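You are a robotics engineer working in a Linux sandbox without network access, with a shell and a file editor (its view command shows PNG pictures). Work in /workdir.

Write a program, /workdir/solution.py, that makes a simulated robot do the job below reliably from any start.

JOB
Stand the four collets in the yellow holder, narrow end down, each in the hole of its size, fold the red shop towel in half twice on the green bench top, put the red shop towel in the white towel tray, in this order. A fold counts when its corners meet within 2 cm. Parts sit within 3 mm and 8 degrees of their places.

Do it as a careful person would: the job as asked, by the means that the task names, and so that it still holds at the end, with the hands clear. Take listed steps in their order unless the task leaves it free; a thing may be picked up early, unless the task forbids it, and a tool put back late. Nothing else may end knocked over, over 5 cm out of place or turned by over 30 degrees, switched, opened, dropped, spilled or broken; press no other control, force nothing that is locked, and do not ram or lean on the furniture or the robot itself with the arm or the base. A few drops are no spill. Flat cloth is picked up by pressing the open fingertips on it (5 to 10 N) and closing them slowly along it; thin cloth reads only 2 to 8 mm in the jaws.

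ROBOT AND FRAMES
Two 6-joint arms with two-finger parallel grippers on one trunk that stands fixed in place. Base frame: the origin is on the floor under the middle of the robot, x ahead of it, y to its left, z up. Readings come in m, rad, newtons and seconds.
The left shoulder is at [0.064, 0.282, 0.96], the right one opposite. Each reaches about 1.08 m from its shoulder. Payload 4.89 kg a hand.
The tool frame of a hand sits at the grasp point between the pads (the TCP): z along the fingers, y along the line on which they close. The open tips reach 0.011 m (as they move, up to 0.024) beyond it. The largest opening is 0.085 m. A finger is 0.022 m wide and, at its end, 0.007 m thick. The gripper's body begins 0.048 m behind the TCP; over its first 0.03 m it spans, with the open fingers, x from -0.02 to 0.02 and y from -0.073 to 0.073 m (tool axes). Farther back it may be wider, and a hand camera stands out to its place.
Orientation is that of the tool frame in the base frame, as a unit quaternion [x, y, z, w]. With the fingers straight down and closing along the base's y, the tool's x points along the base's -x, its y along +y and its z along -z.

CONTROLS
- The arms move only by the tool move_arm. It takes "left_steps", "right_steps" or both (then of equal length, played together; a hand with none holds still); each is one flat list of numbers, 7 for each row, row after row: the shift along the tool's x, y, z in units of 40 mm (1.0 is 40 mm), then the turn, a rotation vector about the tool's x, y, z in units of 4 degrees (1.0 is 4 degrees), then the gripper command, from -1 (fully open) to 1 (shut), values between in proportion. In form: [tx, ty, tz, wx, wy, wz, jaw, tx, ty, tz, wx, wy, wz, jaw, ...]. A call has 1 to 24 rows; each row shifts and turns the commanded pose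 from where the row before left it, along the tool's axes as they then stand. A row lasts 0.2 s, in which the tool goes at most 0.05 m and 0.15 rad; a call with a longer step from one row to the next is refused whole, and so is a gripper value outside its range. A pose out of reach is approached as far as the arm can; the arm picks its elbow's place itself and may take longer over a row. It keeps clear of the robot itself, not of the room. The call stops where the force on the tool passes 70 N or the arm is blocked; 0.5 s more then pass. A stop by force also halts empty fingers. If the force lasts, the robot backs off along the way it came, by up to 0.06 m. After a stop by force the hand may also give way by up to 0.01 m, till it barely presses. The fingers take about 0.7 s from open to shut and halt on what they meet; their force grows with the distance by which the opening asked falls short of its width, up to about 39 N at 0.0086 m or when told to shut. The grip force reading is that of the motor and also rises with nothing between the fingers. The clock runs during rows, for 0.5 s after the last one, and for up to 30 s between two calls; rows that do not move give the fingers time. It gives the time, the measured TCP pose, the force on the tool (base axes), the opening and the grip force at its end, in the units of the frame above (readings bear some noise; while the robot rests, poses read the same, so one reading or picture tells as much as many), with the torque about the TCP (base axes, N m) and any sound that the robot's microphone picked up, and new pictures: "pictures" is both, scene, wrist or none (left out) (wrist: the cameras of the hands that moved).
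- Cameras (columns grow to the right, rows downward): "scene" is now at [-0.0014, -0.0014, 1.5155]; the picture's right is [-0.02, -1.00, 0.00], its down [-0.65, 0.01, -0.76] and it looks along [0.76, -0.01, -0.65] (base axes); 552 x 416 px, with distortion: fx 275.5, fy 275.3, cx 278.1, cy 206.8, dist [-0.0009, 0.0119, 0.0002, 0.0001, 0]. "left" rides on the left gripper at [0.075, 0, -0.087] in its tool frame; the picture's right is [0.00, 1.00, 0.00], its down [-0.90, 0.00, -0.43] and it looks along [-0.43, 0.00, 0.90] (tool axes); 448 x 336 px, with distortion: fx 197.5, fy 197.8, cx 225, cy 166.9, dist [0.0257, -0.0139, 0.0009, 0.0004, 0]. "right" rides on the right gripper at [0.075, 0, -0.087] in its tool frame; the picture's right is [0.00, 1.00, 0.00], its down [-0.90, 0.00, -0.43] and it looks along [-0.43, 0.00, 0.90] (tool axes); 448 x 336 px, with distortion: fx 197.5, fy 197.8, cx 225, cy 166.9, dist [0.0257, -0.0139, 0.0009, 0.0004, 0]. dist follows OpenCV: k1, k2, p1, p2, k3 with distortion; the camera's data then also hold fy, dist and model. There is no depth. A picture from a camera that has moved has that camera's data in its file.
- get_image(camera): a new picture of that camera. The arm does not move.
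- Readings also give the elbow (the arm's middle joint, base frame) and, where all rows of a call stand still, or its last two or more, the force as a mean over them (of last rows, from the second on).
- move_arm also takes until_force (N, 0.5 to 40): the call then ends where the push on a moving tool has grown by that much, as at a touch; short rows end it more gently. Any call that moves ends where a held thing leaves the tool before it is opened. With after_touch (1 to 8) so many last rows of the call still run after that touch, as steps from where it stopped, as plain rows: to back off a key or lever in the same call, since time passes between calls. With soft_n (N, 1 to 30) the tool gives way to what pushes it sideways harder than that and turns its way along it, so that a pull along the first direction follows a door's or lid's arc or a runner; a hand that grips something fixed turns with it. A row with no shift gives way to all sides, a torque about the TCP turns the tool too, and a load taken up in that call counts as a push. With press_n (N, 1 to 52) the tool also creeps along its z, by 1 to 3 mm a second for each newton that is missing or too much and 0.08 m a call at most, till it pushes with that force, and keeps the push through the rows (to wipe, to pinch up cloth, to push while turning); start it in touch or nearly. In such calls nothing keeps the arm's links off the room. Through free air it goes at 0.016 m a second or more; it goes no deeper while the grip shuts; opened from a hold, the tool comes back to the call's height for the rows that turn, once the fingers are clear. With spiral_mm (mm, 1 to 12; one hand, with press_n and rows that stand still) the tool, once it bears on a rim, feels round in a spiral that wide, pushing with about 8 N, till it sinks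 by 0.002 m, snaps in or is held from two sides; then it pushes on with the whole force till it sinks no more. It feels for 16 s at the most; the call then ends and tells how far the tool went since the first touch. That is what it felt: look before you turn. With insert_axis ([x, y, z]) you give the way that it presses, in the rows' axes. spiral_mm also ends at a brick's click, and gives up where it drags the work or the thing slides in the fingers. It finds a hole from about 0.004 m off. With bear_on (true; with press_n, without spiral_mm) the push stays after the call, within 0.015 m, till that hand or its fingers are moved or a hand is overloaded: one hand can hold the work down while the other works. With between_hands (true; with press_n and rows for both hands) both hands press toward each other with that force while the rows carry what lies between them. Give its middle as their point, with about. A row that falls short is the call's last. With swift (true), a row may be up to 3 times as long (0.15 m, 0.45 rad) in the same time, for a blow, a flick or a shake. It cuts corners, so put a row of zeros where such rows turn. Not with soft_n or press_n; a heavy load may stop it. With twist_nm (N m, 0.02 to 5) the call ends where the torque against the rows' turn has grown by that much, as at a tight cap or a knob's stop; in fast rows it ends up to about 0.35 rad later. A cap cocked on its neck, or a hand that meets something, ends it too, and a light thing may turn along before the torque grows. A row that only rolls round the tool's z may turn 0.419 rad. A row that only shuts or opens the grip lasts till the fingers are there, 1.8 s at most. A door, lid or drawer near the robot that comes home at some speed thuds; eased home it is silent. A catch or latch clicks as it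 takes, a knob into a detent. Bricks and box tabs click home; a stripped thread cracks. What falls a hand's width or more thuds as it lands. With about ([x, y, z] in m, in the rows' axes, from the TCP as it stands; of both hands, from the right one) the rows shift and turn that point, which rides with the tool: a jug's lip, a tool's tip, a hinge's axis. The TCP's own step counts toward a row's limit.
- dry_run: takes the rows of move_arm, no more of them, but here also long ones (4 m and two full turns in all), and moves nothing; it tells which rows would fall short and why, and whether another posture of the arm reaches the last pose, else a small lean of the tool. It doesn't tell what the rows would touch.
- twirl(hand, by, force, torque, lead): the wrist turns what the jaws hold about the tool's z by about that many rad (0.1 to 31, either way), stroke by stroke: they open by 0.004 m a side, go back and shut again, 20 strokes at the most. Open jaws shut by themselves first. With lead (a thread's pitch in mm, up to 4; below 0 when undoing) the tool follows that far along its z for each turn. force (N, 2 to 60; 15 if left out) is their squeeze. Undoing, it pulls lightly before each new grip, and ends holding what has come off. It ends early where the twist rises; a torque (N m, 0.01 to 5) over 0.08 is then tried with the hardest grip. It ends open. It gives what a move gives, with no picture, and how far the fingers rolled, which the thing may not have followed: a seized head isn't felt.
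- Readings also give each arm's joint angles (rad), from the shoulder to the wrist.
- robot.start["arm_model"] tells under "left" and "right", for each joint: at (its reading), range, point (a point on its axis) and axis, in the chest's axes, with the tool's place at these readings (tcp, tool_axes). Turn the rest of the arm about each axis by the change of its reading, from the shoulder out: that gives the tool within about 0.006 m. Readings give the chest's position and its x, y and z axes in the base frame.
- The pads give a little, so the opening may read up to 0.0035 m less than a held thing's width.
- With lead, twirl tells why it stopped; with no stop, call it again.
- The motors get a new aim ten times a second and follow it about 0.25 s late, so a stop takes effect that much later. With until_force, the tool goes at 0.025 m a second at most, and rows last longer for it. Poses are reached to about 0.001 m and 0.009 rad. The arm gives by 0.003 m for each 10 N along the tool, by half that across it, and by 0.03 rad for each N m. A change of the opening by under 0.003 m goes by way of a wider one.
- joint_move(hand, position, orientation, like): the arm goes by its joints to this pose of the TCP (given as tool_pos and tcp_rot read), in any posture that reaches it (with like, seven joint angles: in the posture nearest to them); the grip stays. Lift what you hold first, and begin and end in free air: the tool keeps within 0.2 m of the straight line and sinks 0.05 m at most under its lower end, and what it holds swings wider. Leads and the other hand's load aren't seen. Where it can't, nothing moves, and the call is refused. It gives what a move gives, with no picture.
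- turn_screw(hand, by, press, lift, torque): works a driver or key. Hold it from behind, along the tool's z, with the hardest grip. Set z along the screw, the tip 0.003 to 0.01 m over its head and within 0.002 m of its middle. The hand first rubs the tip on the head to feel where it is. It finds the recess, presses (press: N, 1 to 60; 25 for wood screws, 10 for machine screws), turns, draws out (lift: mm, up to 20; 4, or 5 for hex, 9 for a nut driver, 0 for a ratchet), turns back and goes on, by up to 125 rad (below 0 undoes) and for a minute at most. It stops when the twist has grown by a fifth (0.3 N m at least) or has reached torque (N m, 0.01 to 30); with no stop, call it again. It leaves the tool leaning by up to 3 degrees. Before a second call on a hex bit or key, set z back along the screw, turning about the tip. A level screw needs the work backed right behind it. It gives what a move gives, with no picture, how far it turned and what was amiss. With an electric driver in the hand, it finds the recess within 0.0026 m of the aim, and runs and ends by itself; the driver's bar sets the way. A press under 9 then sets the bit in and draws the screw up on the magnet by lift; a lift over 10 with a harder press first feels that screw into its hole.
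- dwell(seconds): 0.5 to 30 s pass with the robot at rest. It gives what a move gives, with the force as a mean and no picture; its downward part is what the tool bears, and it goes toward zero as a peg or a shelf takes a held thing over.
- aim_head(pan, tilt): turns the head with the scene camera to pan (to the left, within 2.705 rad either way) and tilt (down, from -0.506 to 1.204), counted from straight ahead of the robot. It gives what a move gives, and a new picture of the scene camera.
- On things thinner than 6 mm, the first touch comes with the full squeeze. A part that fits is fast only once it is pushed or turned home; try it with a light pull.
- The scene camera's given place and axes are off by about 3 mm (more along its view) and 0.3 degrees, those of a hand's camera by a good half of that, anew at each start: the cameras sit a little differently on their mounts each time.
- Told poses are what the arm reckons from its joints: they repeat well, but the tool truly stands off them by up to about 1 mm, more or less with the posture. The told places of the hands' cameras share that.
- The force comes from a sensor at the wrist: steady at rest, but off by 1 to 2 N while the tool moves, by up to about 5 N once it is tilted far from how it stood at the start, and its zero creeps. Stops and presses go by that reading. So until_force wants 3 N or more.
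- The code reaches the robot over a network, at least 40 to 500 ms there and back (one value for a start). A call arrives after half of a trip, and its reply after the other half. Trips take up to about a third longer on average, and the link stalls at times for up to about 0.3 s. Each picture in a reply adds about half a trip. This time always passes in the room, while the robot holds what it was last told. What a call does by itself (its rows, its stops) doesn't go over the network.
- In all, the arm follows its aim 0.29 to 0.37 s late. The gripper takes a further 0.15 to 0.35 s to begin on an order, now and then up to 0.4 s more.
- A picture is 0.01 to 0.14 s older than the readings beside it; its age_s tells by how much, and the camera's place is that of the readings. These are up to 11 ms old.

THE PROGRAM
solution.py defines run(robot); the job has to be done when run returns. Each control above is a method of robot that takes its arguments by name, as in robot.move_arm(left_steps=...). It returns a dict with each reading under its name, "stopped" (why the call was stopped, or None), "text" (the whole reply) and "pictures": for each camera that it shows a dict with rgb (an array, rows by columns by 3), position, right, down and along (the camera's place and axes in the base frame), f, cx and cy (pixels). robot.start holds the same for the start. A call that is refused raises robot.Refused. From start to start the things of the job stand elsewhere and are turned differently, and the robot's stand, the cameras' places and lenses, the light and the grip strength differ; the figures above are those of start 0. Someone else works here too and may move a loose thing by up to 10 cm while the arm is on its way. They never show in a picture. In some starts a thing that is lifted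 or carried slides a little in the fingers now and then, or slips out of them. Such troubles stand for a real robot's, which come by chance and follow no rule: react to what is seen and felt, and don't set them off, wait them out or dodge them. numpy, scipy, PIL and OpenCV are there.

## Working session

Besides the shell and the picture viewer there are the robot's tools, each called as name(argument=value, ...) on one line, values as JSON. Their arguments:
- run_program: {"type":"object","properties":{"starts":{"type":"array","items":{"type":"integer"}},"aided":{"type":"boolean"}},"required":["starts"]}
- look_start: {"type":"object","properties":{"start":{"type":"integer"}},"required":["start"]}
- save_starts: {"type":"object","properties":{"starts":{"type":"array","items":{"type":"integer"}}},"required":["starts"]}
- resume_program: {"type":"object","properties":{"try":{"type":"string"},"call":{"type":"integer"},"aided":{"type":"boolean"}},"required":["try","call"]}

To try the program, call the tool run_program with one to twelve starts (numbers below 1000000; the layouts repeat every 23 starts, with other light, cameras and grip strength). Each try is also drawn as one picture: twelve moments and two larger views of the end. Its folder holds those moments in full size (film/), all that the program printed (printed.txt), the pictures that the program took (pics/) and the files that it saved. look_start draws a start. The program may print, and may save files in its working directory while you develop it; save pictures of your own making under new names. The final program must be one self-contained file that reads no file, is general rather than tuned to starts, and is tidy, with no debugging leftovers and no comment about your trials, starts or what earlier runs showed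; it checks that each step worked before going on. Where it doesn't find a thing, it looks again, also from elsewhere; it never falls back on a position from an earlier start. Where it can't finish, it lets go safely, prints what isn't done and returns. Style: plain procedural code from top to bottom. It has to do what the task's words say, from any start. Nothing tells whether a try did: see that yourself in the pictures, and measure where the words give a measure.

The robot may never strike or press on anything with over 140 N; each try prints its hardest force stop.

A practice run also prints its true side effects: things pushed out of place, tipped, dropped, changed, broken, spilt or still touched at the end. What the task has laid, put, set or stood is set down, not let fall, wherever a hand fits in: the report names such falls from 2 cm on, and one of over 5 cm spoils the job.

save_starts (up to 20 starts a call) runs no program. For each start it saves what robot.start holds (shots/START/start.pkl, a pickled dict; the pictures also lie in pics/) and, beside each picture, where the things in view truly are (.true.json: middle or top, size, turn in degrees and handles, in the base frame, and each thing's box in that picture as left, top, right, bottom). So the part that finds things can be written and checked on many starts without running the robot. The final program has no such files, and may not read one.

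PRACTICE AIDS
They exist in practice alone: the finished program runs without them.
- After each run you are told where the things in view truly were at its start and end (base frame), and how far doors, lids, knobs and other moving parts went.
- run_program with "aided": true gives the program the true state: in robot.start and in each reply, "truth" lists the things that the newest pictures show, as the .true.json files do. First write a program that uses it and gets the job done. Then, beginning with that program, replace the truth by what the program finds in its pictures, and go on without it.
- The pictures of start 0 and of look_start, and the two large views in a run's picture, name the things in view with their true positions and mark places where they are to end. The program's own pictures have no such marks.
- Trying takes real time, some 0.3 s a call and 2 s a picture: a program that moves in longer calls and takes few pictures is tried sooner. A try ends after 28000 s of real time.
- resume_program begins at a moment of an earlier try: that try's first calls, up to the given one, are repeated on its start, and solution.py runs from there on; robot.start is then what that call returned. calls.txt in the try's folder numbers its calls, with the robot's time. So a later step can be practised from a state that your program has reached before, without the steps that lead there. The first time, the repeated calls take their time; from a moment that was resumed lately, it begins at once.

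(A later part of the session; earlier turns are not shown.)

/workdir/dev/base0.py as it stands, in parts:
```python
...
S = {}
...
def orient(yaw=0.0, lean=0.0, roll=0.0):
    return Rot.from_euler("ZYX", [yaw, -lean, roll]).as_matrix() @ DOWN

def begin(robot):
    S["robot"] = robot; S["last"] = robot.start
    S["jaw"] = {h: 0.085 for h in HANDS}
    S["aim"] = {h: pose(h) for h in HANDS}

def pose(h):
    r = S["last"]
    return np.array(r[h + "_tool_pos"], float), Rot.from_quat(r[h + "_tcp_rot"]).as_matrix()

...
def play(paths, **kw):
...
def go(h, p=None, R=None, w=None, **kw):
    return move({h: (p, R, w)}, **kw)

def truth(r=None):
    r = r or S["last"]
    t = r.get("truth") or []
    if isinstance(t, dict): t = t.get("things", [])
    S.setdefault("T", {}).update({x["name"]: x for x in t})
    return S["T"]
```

run_program(starts=[0], aided=true)

```text
start 0: the program ran to its end; ended at 29 s after 18 calls; force stops 0; side effects: none; picture: runs/004_start0/film.png
truly, at the start (base frame, m): large collet middle [0.672, 0.079, 0.763], turned 126.0 degrees; medium collet middle [0.766, 0.313, 0.76], turned 34.0 degrees; small collet middle [0.831, 0.218, 0.757], turned -157.0 degrees; tiny collet middle [0.978, 0.296, 0.756], turned 134.0 degrees; red shop towel middle [0.849, -0.184, 0.755], its own corners [[0.825, -0.226, 0.741], [0.932, -0.284, 0.773], [0.964, -0.197, 0.741], [0.773, -0.032, 0.741]], 32% lying open; green bench top top [0.97, -0.15, 0.74], turned -90.0 degrees
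truly, at the end (base frame, m): large collet middle [0.672, 0.079, 0.763], turned 126.0 degrees; medium collet middle [0.766, 0.313, 0.76], turned 34.0 degrees; small collet middle [0.831, 0.218, 0.757], turned -157.0 degrees; tiny collet middle [0.978, 0.296, 0.756], turned 134.0 degrees; red shop towel middle [0.849, -0.184, 0.755], its own corners [[0.825, -0.226, 0.741], [0.932, -0.284, 0.773], [0.964, -0.197, 0.741], [0.773, -0.032, 0.741]], 32% lying open; green bench top top [0.97, -0.15, 0.74], turned -90.0 degrees; white towel tray top [0.87, -0.479, 0.744], turned -59.0 degrees; white towel tray middle [0.87, -0.479, 0.755], turned -59.0 degrees
position', 'chest axes', 'head pan, tilt', 'truth', 'pictures']) [ 0.879 -0.184  0.955]
[0.664  0.0781 0.8161] [0.6632 0.079  0.8157] 7.510241985321045 9.7
[0.7577 0.3126 0.8128] [0.7572 0.313  0.8127] 11.060473203659058 14.3
[0.8224 0.2176 0.8104] [0.8222 0.218  0.8097] 13.701053142547607 18.3
[0.9699 0.2958 0.809 ] [0.9692 0.296  0.8087] 16.724618911743164 22.5
[{'name': 'large collet', 'centre': [0.672, 0.079, 0.763], 'size': [0.041, 0.041, 0.046], 'yaw': 126.0, 'tilt': 0, 'foot_top_z': [0.74, 0.786]}, {'name': 'medium collet', 'centre': [0.766, 0.313, 0.76], 'size': [0.033, 0.033, 0.04], 'yaw': 34.0, 'tilt': 0, 'foot_top_z': [0.74, 0.78]}, {'name': 'small collet', 'centre': [0.831, 0.218, 0.757], 'size': [0.026, 0.026, 0.034], 'yaw': -157.0, 'tilt': 0, 'foot_top_z': [0.74, 0.774]}, {'name': 'tiny collet', 'centre': [0.978, 0.296, 0.756], 'size': [0.021, 0.021, 0.032], 'yaw': 134.0, 'tilt': 0, 'foot_top_z': [0.74, 0.771]}, {'name': 'red shop towel', 'centre': [0.849, -0.184, 0.755], 'corners': [[0.79, -0.248, 0.758], [0.932, -0.284, 0.773], [0.907, -0.073, 0.76], [0.773, -0.032, 0.741]], 'top_z': 0.79, 'own_corners':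 [[0.825, -0.226, 0.741], [0.932, -0.284, 0.773], [0.964, -0.197, 0.741], [0.773, -0.032, 0.741]], 'lies_open': 0.32}, {'name': 'green bench top', 'top': [0.97, -0.15, 0.74], 'size': [1.38, 0.7], 'yaw': -90.0}, {'name': 'white towel tray', 'top': [0.87, -0.479, 0.744], 'size': [0.224, 0.278], 'yaw': -59.0}, {'name': 'white towel tray', 'centre': [0.87, -0.479, 0.755], 'size': [0.235, 0.29, 0.03], 'yaw': -59.0, 'tilt': 0, 'foot_top_z': [0.74, 0.77]}]
time: 28.8
left_tool_pos: [0.5995, 0.5506, 1.0489]
left_tcp_rot: [0.0, 1.0, -0.004, 0.001]
left_wrist_force: [0.3, 0.2, -0.1]
left_ft_torque: [-0.01, 0.03, 0.02]
left_grip_width: 0.0
left_grip_force: 29.4
left_joint angles: [-0.485, 0.134, 0.0, 1.667, 1.799, 1.562, -0.485]
left_elbow: [0.1141, 0.441, 1.3811]
right_tool_pos: [0.598, -0.4991, 1.048]
right_tcp_rot: [-0.001, 1.0, 0.001, 0.003]
right_wrist_force: [-0.1, 0.2, 0.2]
right_ft_torque: [-0.01, 0.02, 0.0]
right_grip_width: 0.0853
right_grip_force: 0.1
right_joint angles: [-0.396, 0.106, 0.0, 1.703, 1.815, 1.566, -0.398]
right_elbow: [0.1039, -0.4309, 1.3831]
left joints allow a turn about the tool's z of: [2.443, -3.491]
chest position: [-0.0001, 0.0003, 0.96]
chest axes: [[1.0, 0.0001, 0.0001], [-0.0001, 1.0, -0.0001], [-0.0001, 0.0001, 1.0]]
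head pan, tilt: [-0.016, 0.707]
dict_keys(['stopped', 'text', 'taken', 'truth', 'pictures']) taken
```

```bash
cd /workdir; ls runs/004_start0 runs/004_start0/*/; head -c 3000 runs/004_start0/printed.txt; cat runs/004_start0/calls.txt | cut -c1-200
cat > dev/mont.py <<'EOF'
import sys, cv2, numpy as np, os
# usage: mont.py out cols scale files...
out, cols, sc = sys.argv[1], int(sys.argv[2]), float(sys.argv[3])
ims=[]
for f in sys.argv[4:]:
    im=cv2.imread(f); im=cv2.resize(im,None,fx=sc,fy=sc,interpolation=cv2.INTER_CUBIC if sc>1 else cv2.INTER_AREA)
    cv2.putText(im,os.path.basename(f)[:-4],(2,14),0,0.5,(255,0,255),1); ims.append(im)
H=max(i.shape[0] for i in ims); W=max(i.shape[1] for i in ims)
rows=-(-len(ims)//cols); M=np.zeros((rows*H,cols*W,3),np.uint8)
for k,im in enumerate(ims): M[k//cols*H:k//cols*H+im.shape[0],k%cols*W:k%cols*W+im.shape[1]]=im
cv2.imwrite(out,M)
EOF
python3 dev/mont.py v/a.png 2 2 $(ls runs/004_start0/pics/*.png | sed -n 4,7p);  python3 dev/mont.py v/b.png 2 2 $(ls runs/004_start0/pics/*.png | sed -n 8,11p)
```

```text
runs/004_start0:
calls.txt
film
film.png
pics
printed.txt
solution.py

runs/004_start0/film/:
00_0s.png
01_6s.png
02_6s.png
03_13s.png
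04_18s.png
05_24s.png
06_24s.png
07_26s.png
08_29s.png
09_29s.png
10_29s.png
11_29s.png

runs/004_start0/pics/:
000_left.json
000_left.png
000_right.json
000_right.png
000_scene.json
000_scene.png
001_right.json
001_right.png
002_right.json
002_right.png
006_left.json
006_left.png
010_left.json
010_left.png
013_left.json
013_left.png
017_left.json
017_left.png
020_left.json
020_left.png
020_scene.json
020_scene.png
021_left.json
021_left.png
021_scene.json
021_scene.png
022_scene.json
022_scene.png
[{'name': 'large collet', 'centre': [0.672, 0.079, 0.763], 'size': [0.041, 0.041, 0.046], 'yaw': 126.0, 'tilt': 0, 'foot_top_z': [0.74, 0.786]}, {'name': 'medium collet', 'centre': [0.766, 0.313, 0.76], 'size': [0.033, 0.033, 0.04], 'yaw': 34.0, 'tilt': 0, 'foot_top_z': [0.74, 0.78]}, {'name': 'small collet', 'centre': [0.831, 0.218, 0.757], 'size': [0.026, 0.026, 0.034], 'yaw': -157.0, 'tilt': 0, 'foot_top_z': [0.74, 0.774]}, {'name': 'tiny collet', 'centre': [0.978, 0.296, 0.756], 'size': [0.021, 0.021, 0.032], 'yaw': 134.0, 'tilt': 0, 'foot_top_z': [0.74, 0.771]}, {'name': 'red shop towel', 'centre': [0.849, -0.184, 0.755], 'corners': [[0.79, -0.248, 0.758], [0.932, -0.284, 0.773], [0.907, -0.073, 0.76], [0.773, -0.032, 0.741]], 'top_z': 0.79, 'own_corners': [[0.825, -0.226, 0.741], [0.932, -0.284, 0.773], [0.964, -0.197, 0.741], [0.773, -0.032, 0.741]], 'lies_open': 0.32}, {'name': 'green bench top', 'top': [0.97, -0.15, 0.74], 'size': [1.38, 0.7], 'yaw': -90.0}]
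['Refused', 'start']
time: 2.3
left_tool_pos: [0.5507, 0.3011, 1.0417]
left_tcp_rot: [0.0, 1.0, 0.0, 0.001]
left_wrist_force: [0.0, -0.1, 0.0]
left_ft_torque: [0.05, 0.01, -0.01]
left_grip_width: 0.0853
left_grip_force: 0.0
left_joint angles: [-0.031, 0.017, 0.0, 1.813, 1.834, 1.571, -0.031]
left_elbow: [0.0679, 0.413, 1.3851]
right_tool_pos: [0.8784, -0.1832, 0.9547]
right_tcp_rot: [-0.001, 1.0, -0.001, -0.002]
right_wrist_force: [-0.2, 0.0, 0.1]
right_ft_torque: [0.01, -0.02, 0.01]
right_grip_width: 0.0853
right_grip_force: 0.0
right_joint angles: [0.124, 0.967, 0.0, 0.614, 1.58, 1.573, 0.122]
right_elbow: [0.4062, -0.3699, 1.2012]
right joints allow a turn about the tool's z of: [2.793, -3.142]
chest position: [0.0001, 0.0003, 0.96]
chest axes: [[1.0, 0.0001, -0.0001], [-0.0001, 1.0, -0.0001], [0.0001, 0.0001, 1.0]]
head pan, tilt: [-0.016, 0.707] dict_keys(['stopped', 'text', 'time', 'left_tool_pos', 'left_tcp_rot', 'left_wrist_force', 'left_ft_torque', 'left_grip_width', 'left_grip_force', 'left_joint angles', 'left_elbow', 'right_tool_pos', 'right_tcp_rot', 'right_wrist_force', 'right_ft_torque', 'right_grip_width', 'right_grip_force', 'right_joint angles', 'right_elbow', "right joints allow a turn about the tool's z of", 'chest position', 'chest axes', 'head pan, tilt', 'truth', 'pictures']) [ 0.879 -0.184  0.955]
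[0.664  0.0781 0.8161] [0.6632 0.079  0.8157] 7.510241985321045 9.7
[0.7577 0.3126 0.8128] [0.7572 0.313  0.8127] 11.060473203659058 14.3
[0.8224 0.2176 0.8104] [0.8222 0.218  0.8097] 13.701053142547607 18.3
[0.9699 0.2958 0.809 ] [0.9692 0.296  0.8087] 16.724618911743164 22.5
[{'name': 'large collet', 'centre': [0.672, 0.079, 0.763], 'size': [0.041, 0.041, 0.046], 'yaw': 126.0, 'tilt': 0, 'foot_top_z': [0.74, 0.786]}, {'name': 'medium collet', 'centre': [0.766, 0.313, 0.76], 'size': [0.033, 0.033, 0.04], 'yaw': 34.0, 'tilt': 0, 'foot_top_z': [0.74, 0.78]}, {'name': 'small collet', 'centre': [0.831, 0.218, 0.757], 'size': [0.026, 0.026, 0.034], 'yaw': -157.0, 'tilt':1 2.3 s move_arm
2 3.5 s move_arm
3 6.5 s move_arm
4 8.6 s move_arm
5 9.7 s move_arm
6 11.0 s move_arm
7 12.9 s move_arm
8 14.3 s move_arm
9 15.6 s move_arm
10 17.0 s move_arm
11 18.3 s move_arm
12 19.6 s move_arm
13 21.2 s move_arm
14 22.5 s move_arm
15 23.9 s move_arm
16 25.6 s move_arm
17 28.8 s move_arm
18 28.9 s get_image
```

View /workdir/v/a.png

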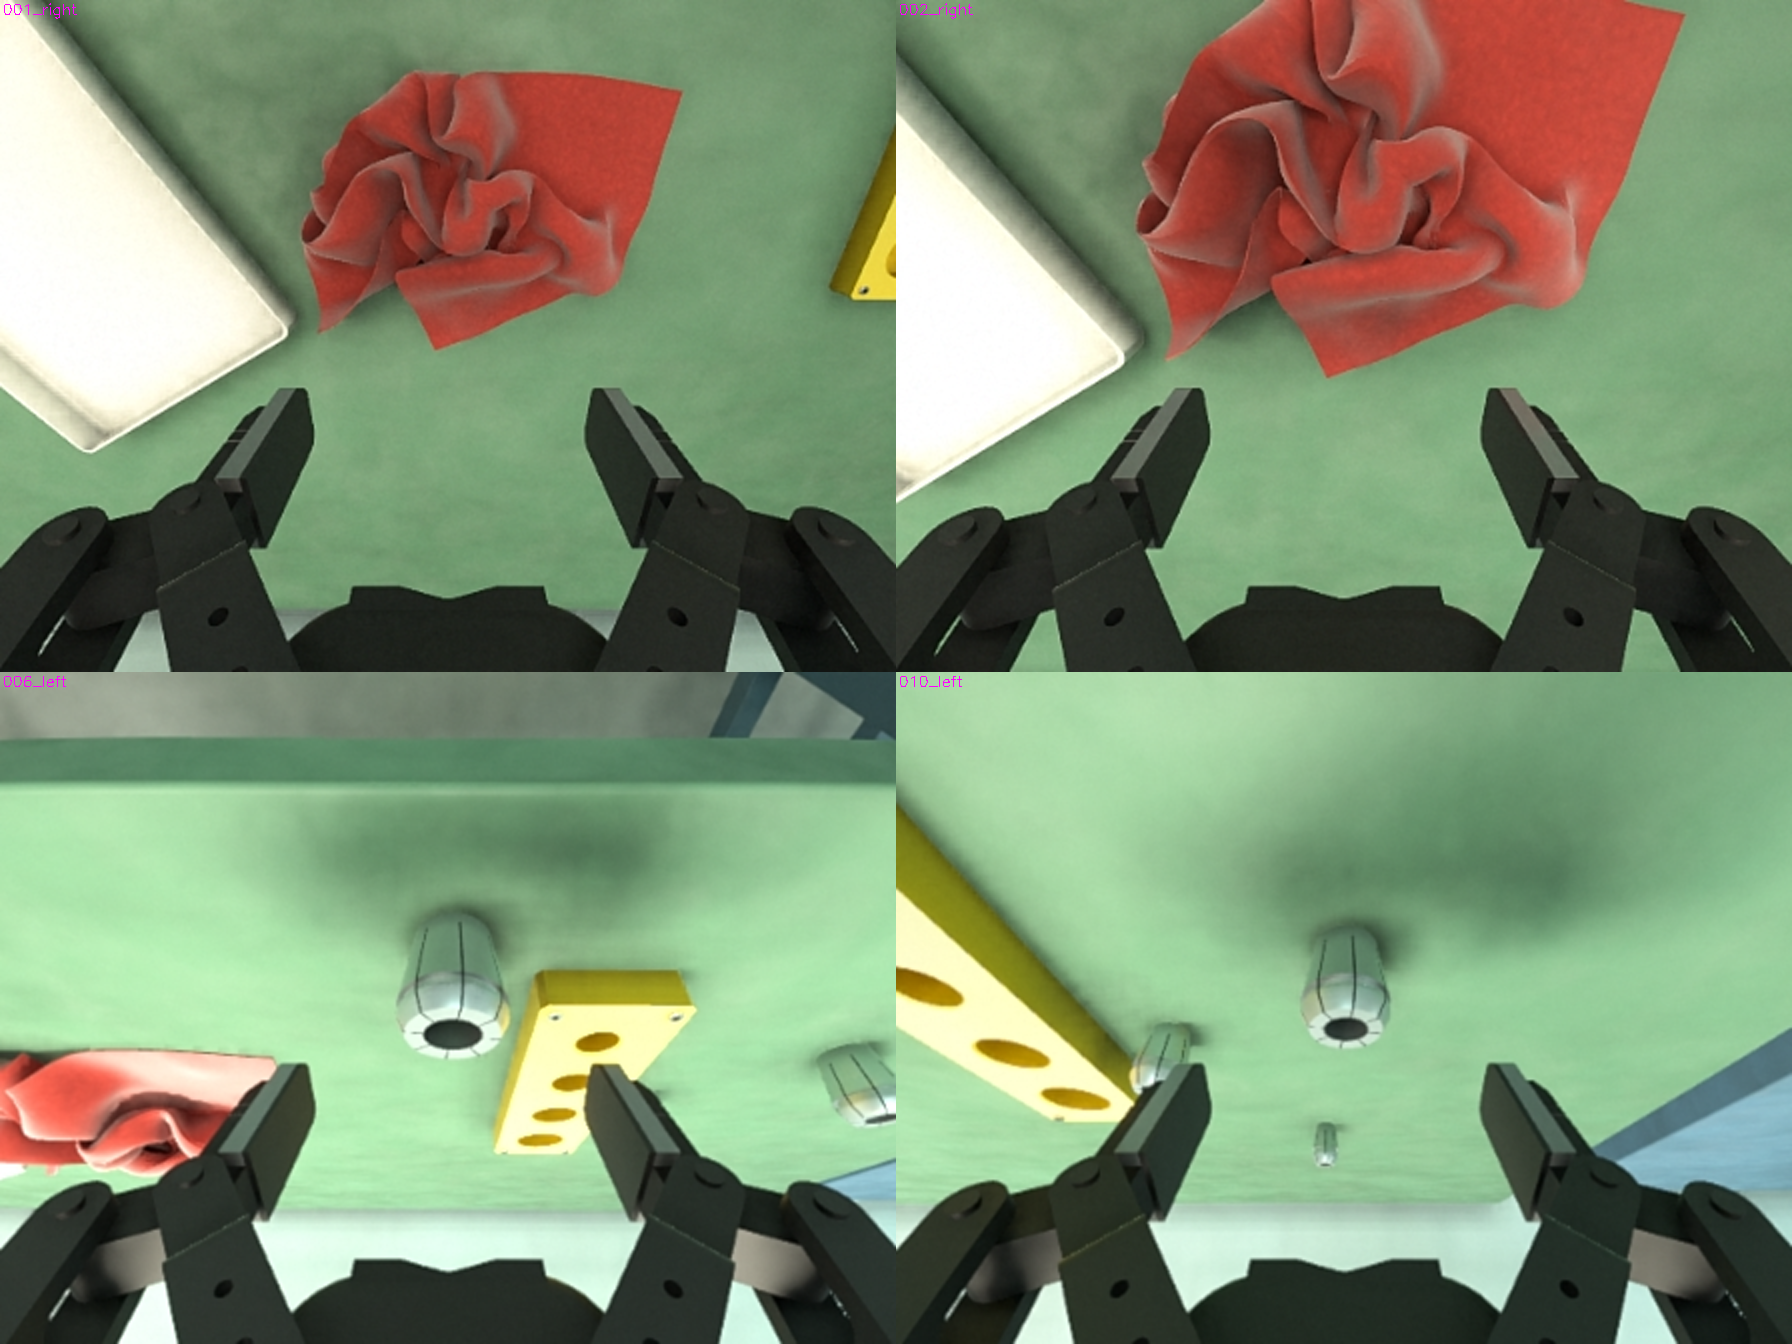

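View /workdir/runs/004_start0/film.png

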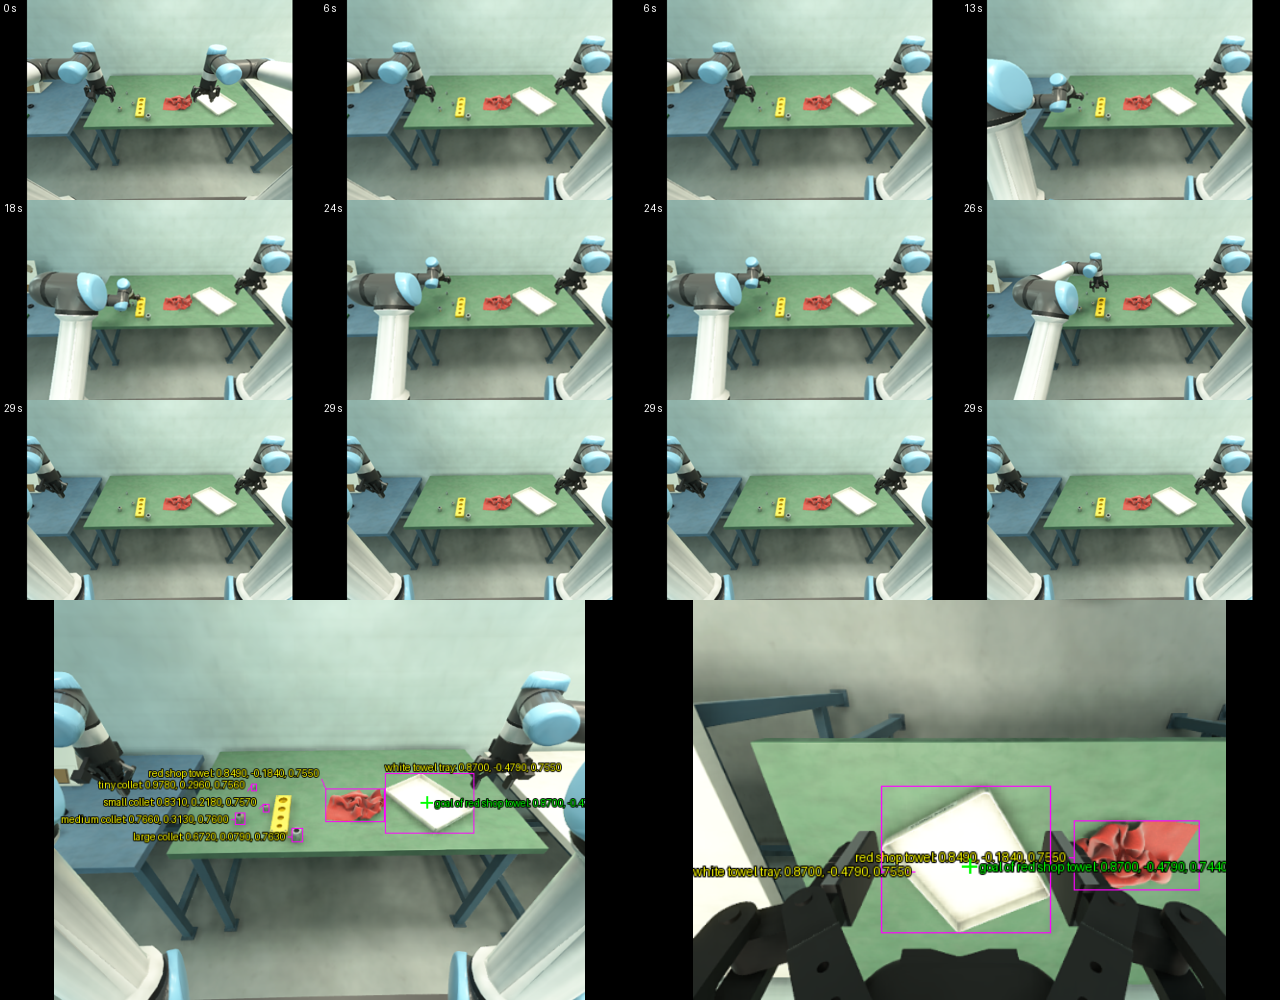

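View /workdir/v/b.png

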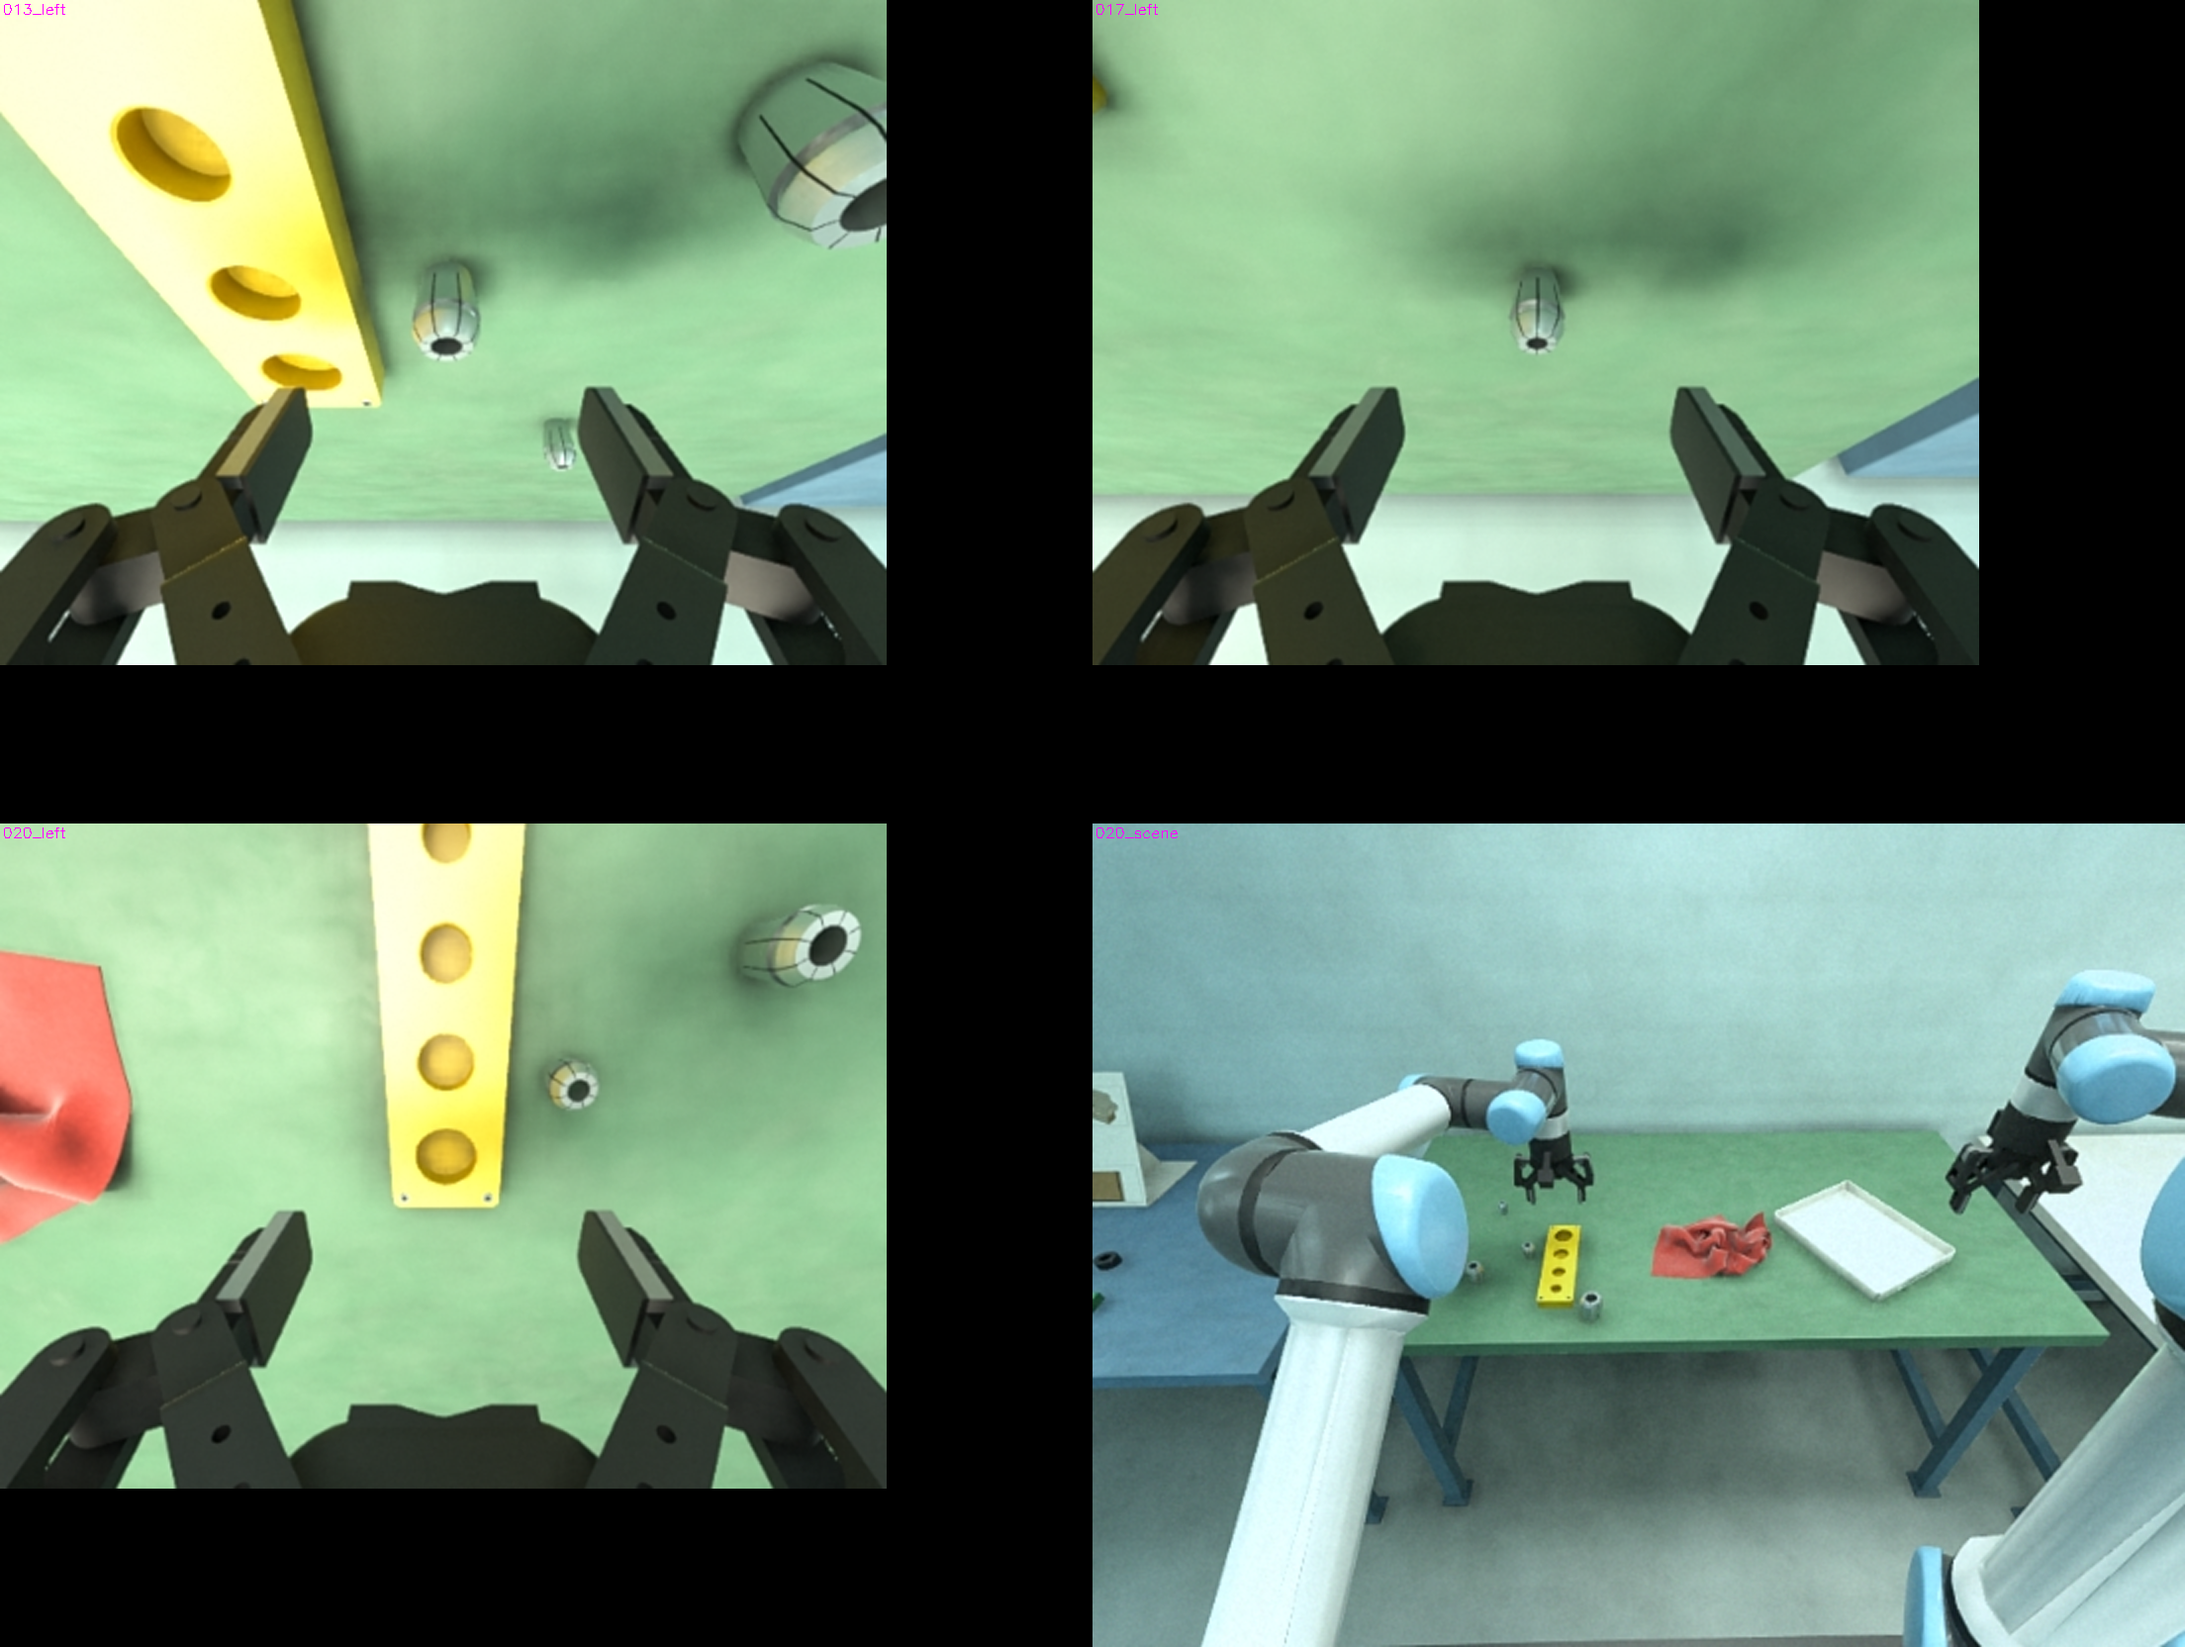

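```bash
cd /workdir && cat >> dev/base0.py <<'EOF'

def tip_len(w):
    return float(np.interp(w, [0, 0.02, 0.04, 0.06, 0.085], [0.024, 0.0235, 0.0218, 0.0183, 0.011]))

def say(tag, h):
    r = S["last"]
    print(f"{tag:10s} t={r['time']:.1f} real={time.time()-S.setdefault('t0',time.time()):.0f}", h, pose(h)[0], "F", r[h + "_wrist_force"], "w", r[h + "_grip_width"], "gf", r[h + "_grip_force"], r["stopped"])

def corners():
    T = truth()["red shop towel"]
    return np.array(T["own_corners"])

def tsay(tag=""):
    T = truth()["red shop towel"]
    print("   towel", tag, T["own_corners"], "top", T["top_z"], "open", T["lies_open"], {k: v for k, v in T.items() if k not in ("name","centre","corners","top_z","own_corners","lies_open","box")})

def pinch(h, xy, R, w0=0.04, press=7):
    p = np.array([xy[0], xy[1], 0.74]) - R[:, 2] * tip_len(w0)
    go(h, p + [0, 0, 0.08], R, w0)
    go(h, p + [0, 0, 0.012], R, w0, step=0.03); say("above", h)
    go(h, p + [0, 0, -0.01], R, w0, step=0.002, until_force=4, pictures="wrist"); say("touch", h)
    p, R = S["aim"][h]
    play({h: [(p, R, w0)] * 3 + [(p, R, w) for w in np.linspace(w0, 0, 9)[1:]] + [(p, R, 0)] * 2}, press_n=press, pictures="wrist"); say("shut", h)
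    print(S["last"]["text"].split("\n")[-3:])
EOF
cat > dev/e2.py <<'EOF'
def run(robot):
    begin(robot)
    C = corners(); tsay()
    cen = np.array(truth()["red shop towel"]["centre"])
    go("right", [0.62, -0.42, 0.9], orient(1.0, 1.1))
    d = (cen - C[3])[:2]; d /= np.linalg.norm(d)
    yaw = np.arctan2(d[1], d[0]) + np.pi / 2
    print(d, yaw)
    R = orient(yaw, 0)
    pinch("left", C[3][:2] + d * 0.03, R)
    tsay()
    p = pose("left")[0]
    go("left", p + [0, 0, 0.05], step=0.015, pictures="wrist"); say("lift", "left"); tsay()
    robot.get_image(camera="right")
    go("left", [0.8, -0.1, 1.0], step=0.03, pictures="both"); say("lift", "left"); tsay()
    go("left", [0.8, -0.1, 1.25], step=0.03, pictures="both"); say("lift", "left"); tsay()
    truth(robot.get_image(camera="right")); tsay()
    S["last"] = robot.dwell(seconds=3); say("dwell", "left")
    truth(robot.get_image(camera="right")); tsay()
    go("left", [0.9, -0.1, 1.2], orient(0,0.3), step=0.03); say("lift", "left"); tsay()
    go("left", [0.75, -0.1, 0.85], step=0.02); say("lay", "left"); tsay()
    go("left", [0.64, -0.1, 0.78], step=0.02); say("lay", "left"); tsay()
    go("left", w=0.04, nmin=3)
    go("left", [0.8, -0.1, 1.05], orient(0,0), pictures="both"); say("lay", "left"); tsay()
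EOF
cat dev/base0.py dev/e2.py > solution.py
```

```text
(no output)
```

run_program(starts=[0], aided=true)

```text
start 0: the program ran to its end; ended at 32 s after 17 calls; force stops 0; side effects: none; picture: runs/005_start0/film.png
truly, at the start (base frame, m): large collet middle [0.672, 0.079, 0.763], turned 126.0 degrees; medium collet middle [0.766, 0.313, 0.76], turned 34.0 degrees; small collet middle [0.831, 0.218, 0.757], turned -157.0 degrees; tiny collet middle [0.978, 0.296, 0.756], turned 134.0 degrees; red shop towel middle [0.849, -0.184, 0.755], its own corners [[0.825, -0.226, 0.741], [0.932, -0.284, 0.773], [0.964, -0.197, 0.741], [0.773, -0.032, 0.741]], 32% lying open; green bench top top [0.97, -0.15, 0.74], turned -90.0 degrees
truly, at the end (base frame, m): large collet middle [0.672, 0.079, 0.763], turned 126.0 degrees; medium collet middle [0.766, 0.313, 0.76], turned 34.0 degrees; small collet middle [0.831, 0.218, 0.757], turned -157.0 degrees; tiny collet middle [0.978, 0.296, 0.756], turned 134.0 degrees; red shop towel middle [0.798, -0.159, 0.753], its own corners [[0.819, -0.225, 0.741], [0.953, -0.275, 0.741], [0.882, -0.019, 0.749], [0.644, -0.082, 0.742]], 42% lying open; green bench top top [0.97, -0.15, 0.74], turned -90.0 degrees; white towel tray top [0.87, -0.479, 0.744], turned -59.0 degrees; white towel tray middle [0.87, -0.479, 0.755], turned -59.0 degrees
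gf 0.4 stopped in row 8 (left hand): the force on the tool changed by as much as was asked; the commanded pose now lies on the row's line, as far along as the tool got
shut       t=14.3 real=13 left [ 0.788  -0.0597  0.7659] F [0.4, 0.9, 6.6] w 0.0024 gf 38.5 None
['chest position: [-0.0002, 0.0002, 0.96]', 'chest axes: [[1.0, 0.0, 0.0002], [0.0, 1.0, 0.0], [-0.0002, 0.0, 1.0]]', 'head pan, tilt: [-0.016, 0.707]']
   towel  [[0.825, -0.226, 0.741], [0.932, -0.284, 0.774], [0.965, -0.201, 0.741], [0.782, -0.05, 0.74]] top 0.79 open 0.33 {}
lift       t=15.8 real=17 left [ 0.7876 -0.0593  0.8118] F [0.3, 0.1, -0.7] w 0.0024 gf 38.8 None
   towel  [[0.825, -0.226, 0.741], [0.932, -0.284, 0.774], [0.971, -0.183, 0.741], [0.787, -0.054, 0.776]] top 0.799 open 0.33 {}
lift       t=17.9 real=24 left [ 0.7947 -0.0888  0.9548] F [-0.3, 0.3, -0.1] w 0.0024 gf 38.6 None
   towel  [[0.824, -0.226, 0.741], [0.951, -0.278, 0.755], [0.967, -0.112, 0.741], [0.794, -0.084, 0.919]] top 0.942 open 0.29 {}
lift       t=18.9 real=27 left [ 0.7929 -0.0886  0.9644] F [-0.2, 0.2, -0.4] w 0.0024 gf 38.7 None
   towel  [[0.821, -0.225, 0.741], [0.951, -0.278, 0.755], [0.965, -0.105, 0.745], [0.793, -0.083, 0.929]] top 0.951 open 0.28 {}
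   towel  [[0.821, -0.225, 0.741], [0.951, -0.278, 0.755], [0.965, -0.105, 0.745], [0.793, -0.083, 0.929]] top 0.951 open 0.28 {}
dwell      t=22.6 real=33 left [ 0.793  -0.0886  0.9643] F [0.3, 0.3, -0.4] w 0.0024 gf 38.9 None
   towel  [[0.821, -0.225, 0.741], [0.951, -0.277, 0.754], [0.965, -0.105, 0.745], [0.793, -0.083, 0.928]] top 0.951 open 0.28 {}
lift       t=23.6 real=35 left [ 0.7957 -0.0875  0.9722] F [-0.4, 0.4, -0.4] w 0.0024 gf 38.7 None
   towel  [[0.819, -0.225, 0.741], [0.953, -0.275, 0.741], [0.963, -0.112, 0.75], [0.796, -0.082, 0.936]] top 0.959 open 0.28 {}
lay        t=25.8 real=40 left [ 0.7503 -0.1004  0.85  ] F [0.5, 0.2, -0.1] w 0.0024 gf 38.7 None
   towel  [[0.819, -0.225, 0.741], [0.953, -0.275, 0.741], [0.96, -0.092, 0.741], [0.75, -0.095, 0.814]] top 0.837 open 0.38 {}
lay        t=28.1 real=46 left [ 0.6401 -0.1001  0.7802] F [0.6, -0.4, 0.6] w 0.0024 gf 39.0 None
   towel  [[0.819, -0.225, 0.741], [0.953, -0.275, 0.741], [0.884, -0.022, 0.752], [0.642, -0.097, 0.744]] top 0.792 open 0.41 {}
lay        t=31.9 real=50 left [ 0.7699 -0.0991  1.0007] F [-0.1, -0.1, -0.4] w 0.0405 gf 0.0 None
   towel  [[0.819, -0.225, 0.741], [0.953, -0.275, 0.741], [0.882, -0.019, 0.749], [0.644, -0.082, 0.742]] top 0.792 open 0.42 {}
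```

```bash
cd /workdir; head -c 1200 runs/005_start0/printed.txt; ls runs/005_start0/pics/*.png | wc -l; python3 dev/mont.py v/a.png 4 0.85 $(ls runs/005_start0/pics/*.png | sed -n 4,15p)
```

```text
   towel  [[0.825, -0.226, 0.741], [0.932, -0.284, 0.773], [0.964, -0.197, 0.741], [0.773, -0.032, 0.741]] top 0.79 open 0.32 {}
[ 0.4472 -0.8944] 0.4636476090008059
above      t=7.2 real=-0 left [ 0.787  -0.0589  0.7733] F [0.1, 0.2, -0.4] w 0.0405 gf 0.0 None
touch      t=9.3 real=3 left [ 0.7879 -0.0591  0.7646] F [-0.1, 0.9, 1.9] w 0.0408 gf 0.4 stopped in row 8 (left hand): the force on the tool changed by as much as was asked; the commanded pose now lies on the row's line, as far along as the tool got
shut       t=14.3 real=13 left [ 0.788  -0.0597  0.7659] F [0.4, 0.9, 6.6] w 0.0024 gf 38.5 None
['chest position: [-0.0002, 0.0002, 0.96]', 'chest axes: [[1.0, 0.0, 0.0002], [0.0, 1.0, 0.0], [-0.0002, 0.0, 1.0]]', 'head pan, tilt: [-0.016, 0.707]']
   towel  [[0.825, -0.226, 0.741], [0.932, -0.284, 0.774], [0.965, -0.201, 0.741], [0.782, -0.05, 0.74]] top 0.79 open 0.33 {}
lift       t=15.8 real=17 left [ 0.7876 -0.0593  0.8118] F [0.3, 0.1, -0.7] w 0.0024 gf 38.8 None
   towel  [[0.825, -0.226, 0.741], [0.932, -0.284, 0.774], [0.971, -0.183, 0.741], [0.787, -0.054, 0.776]] top 0.799 open 0.33 {}
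lift       t=17.9 real=24 left [ 0.7947 -0.0888  0.9548] F [-0.3, 0.3, -0.1] w 0.015
```

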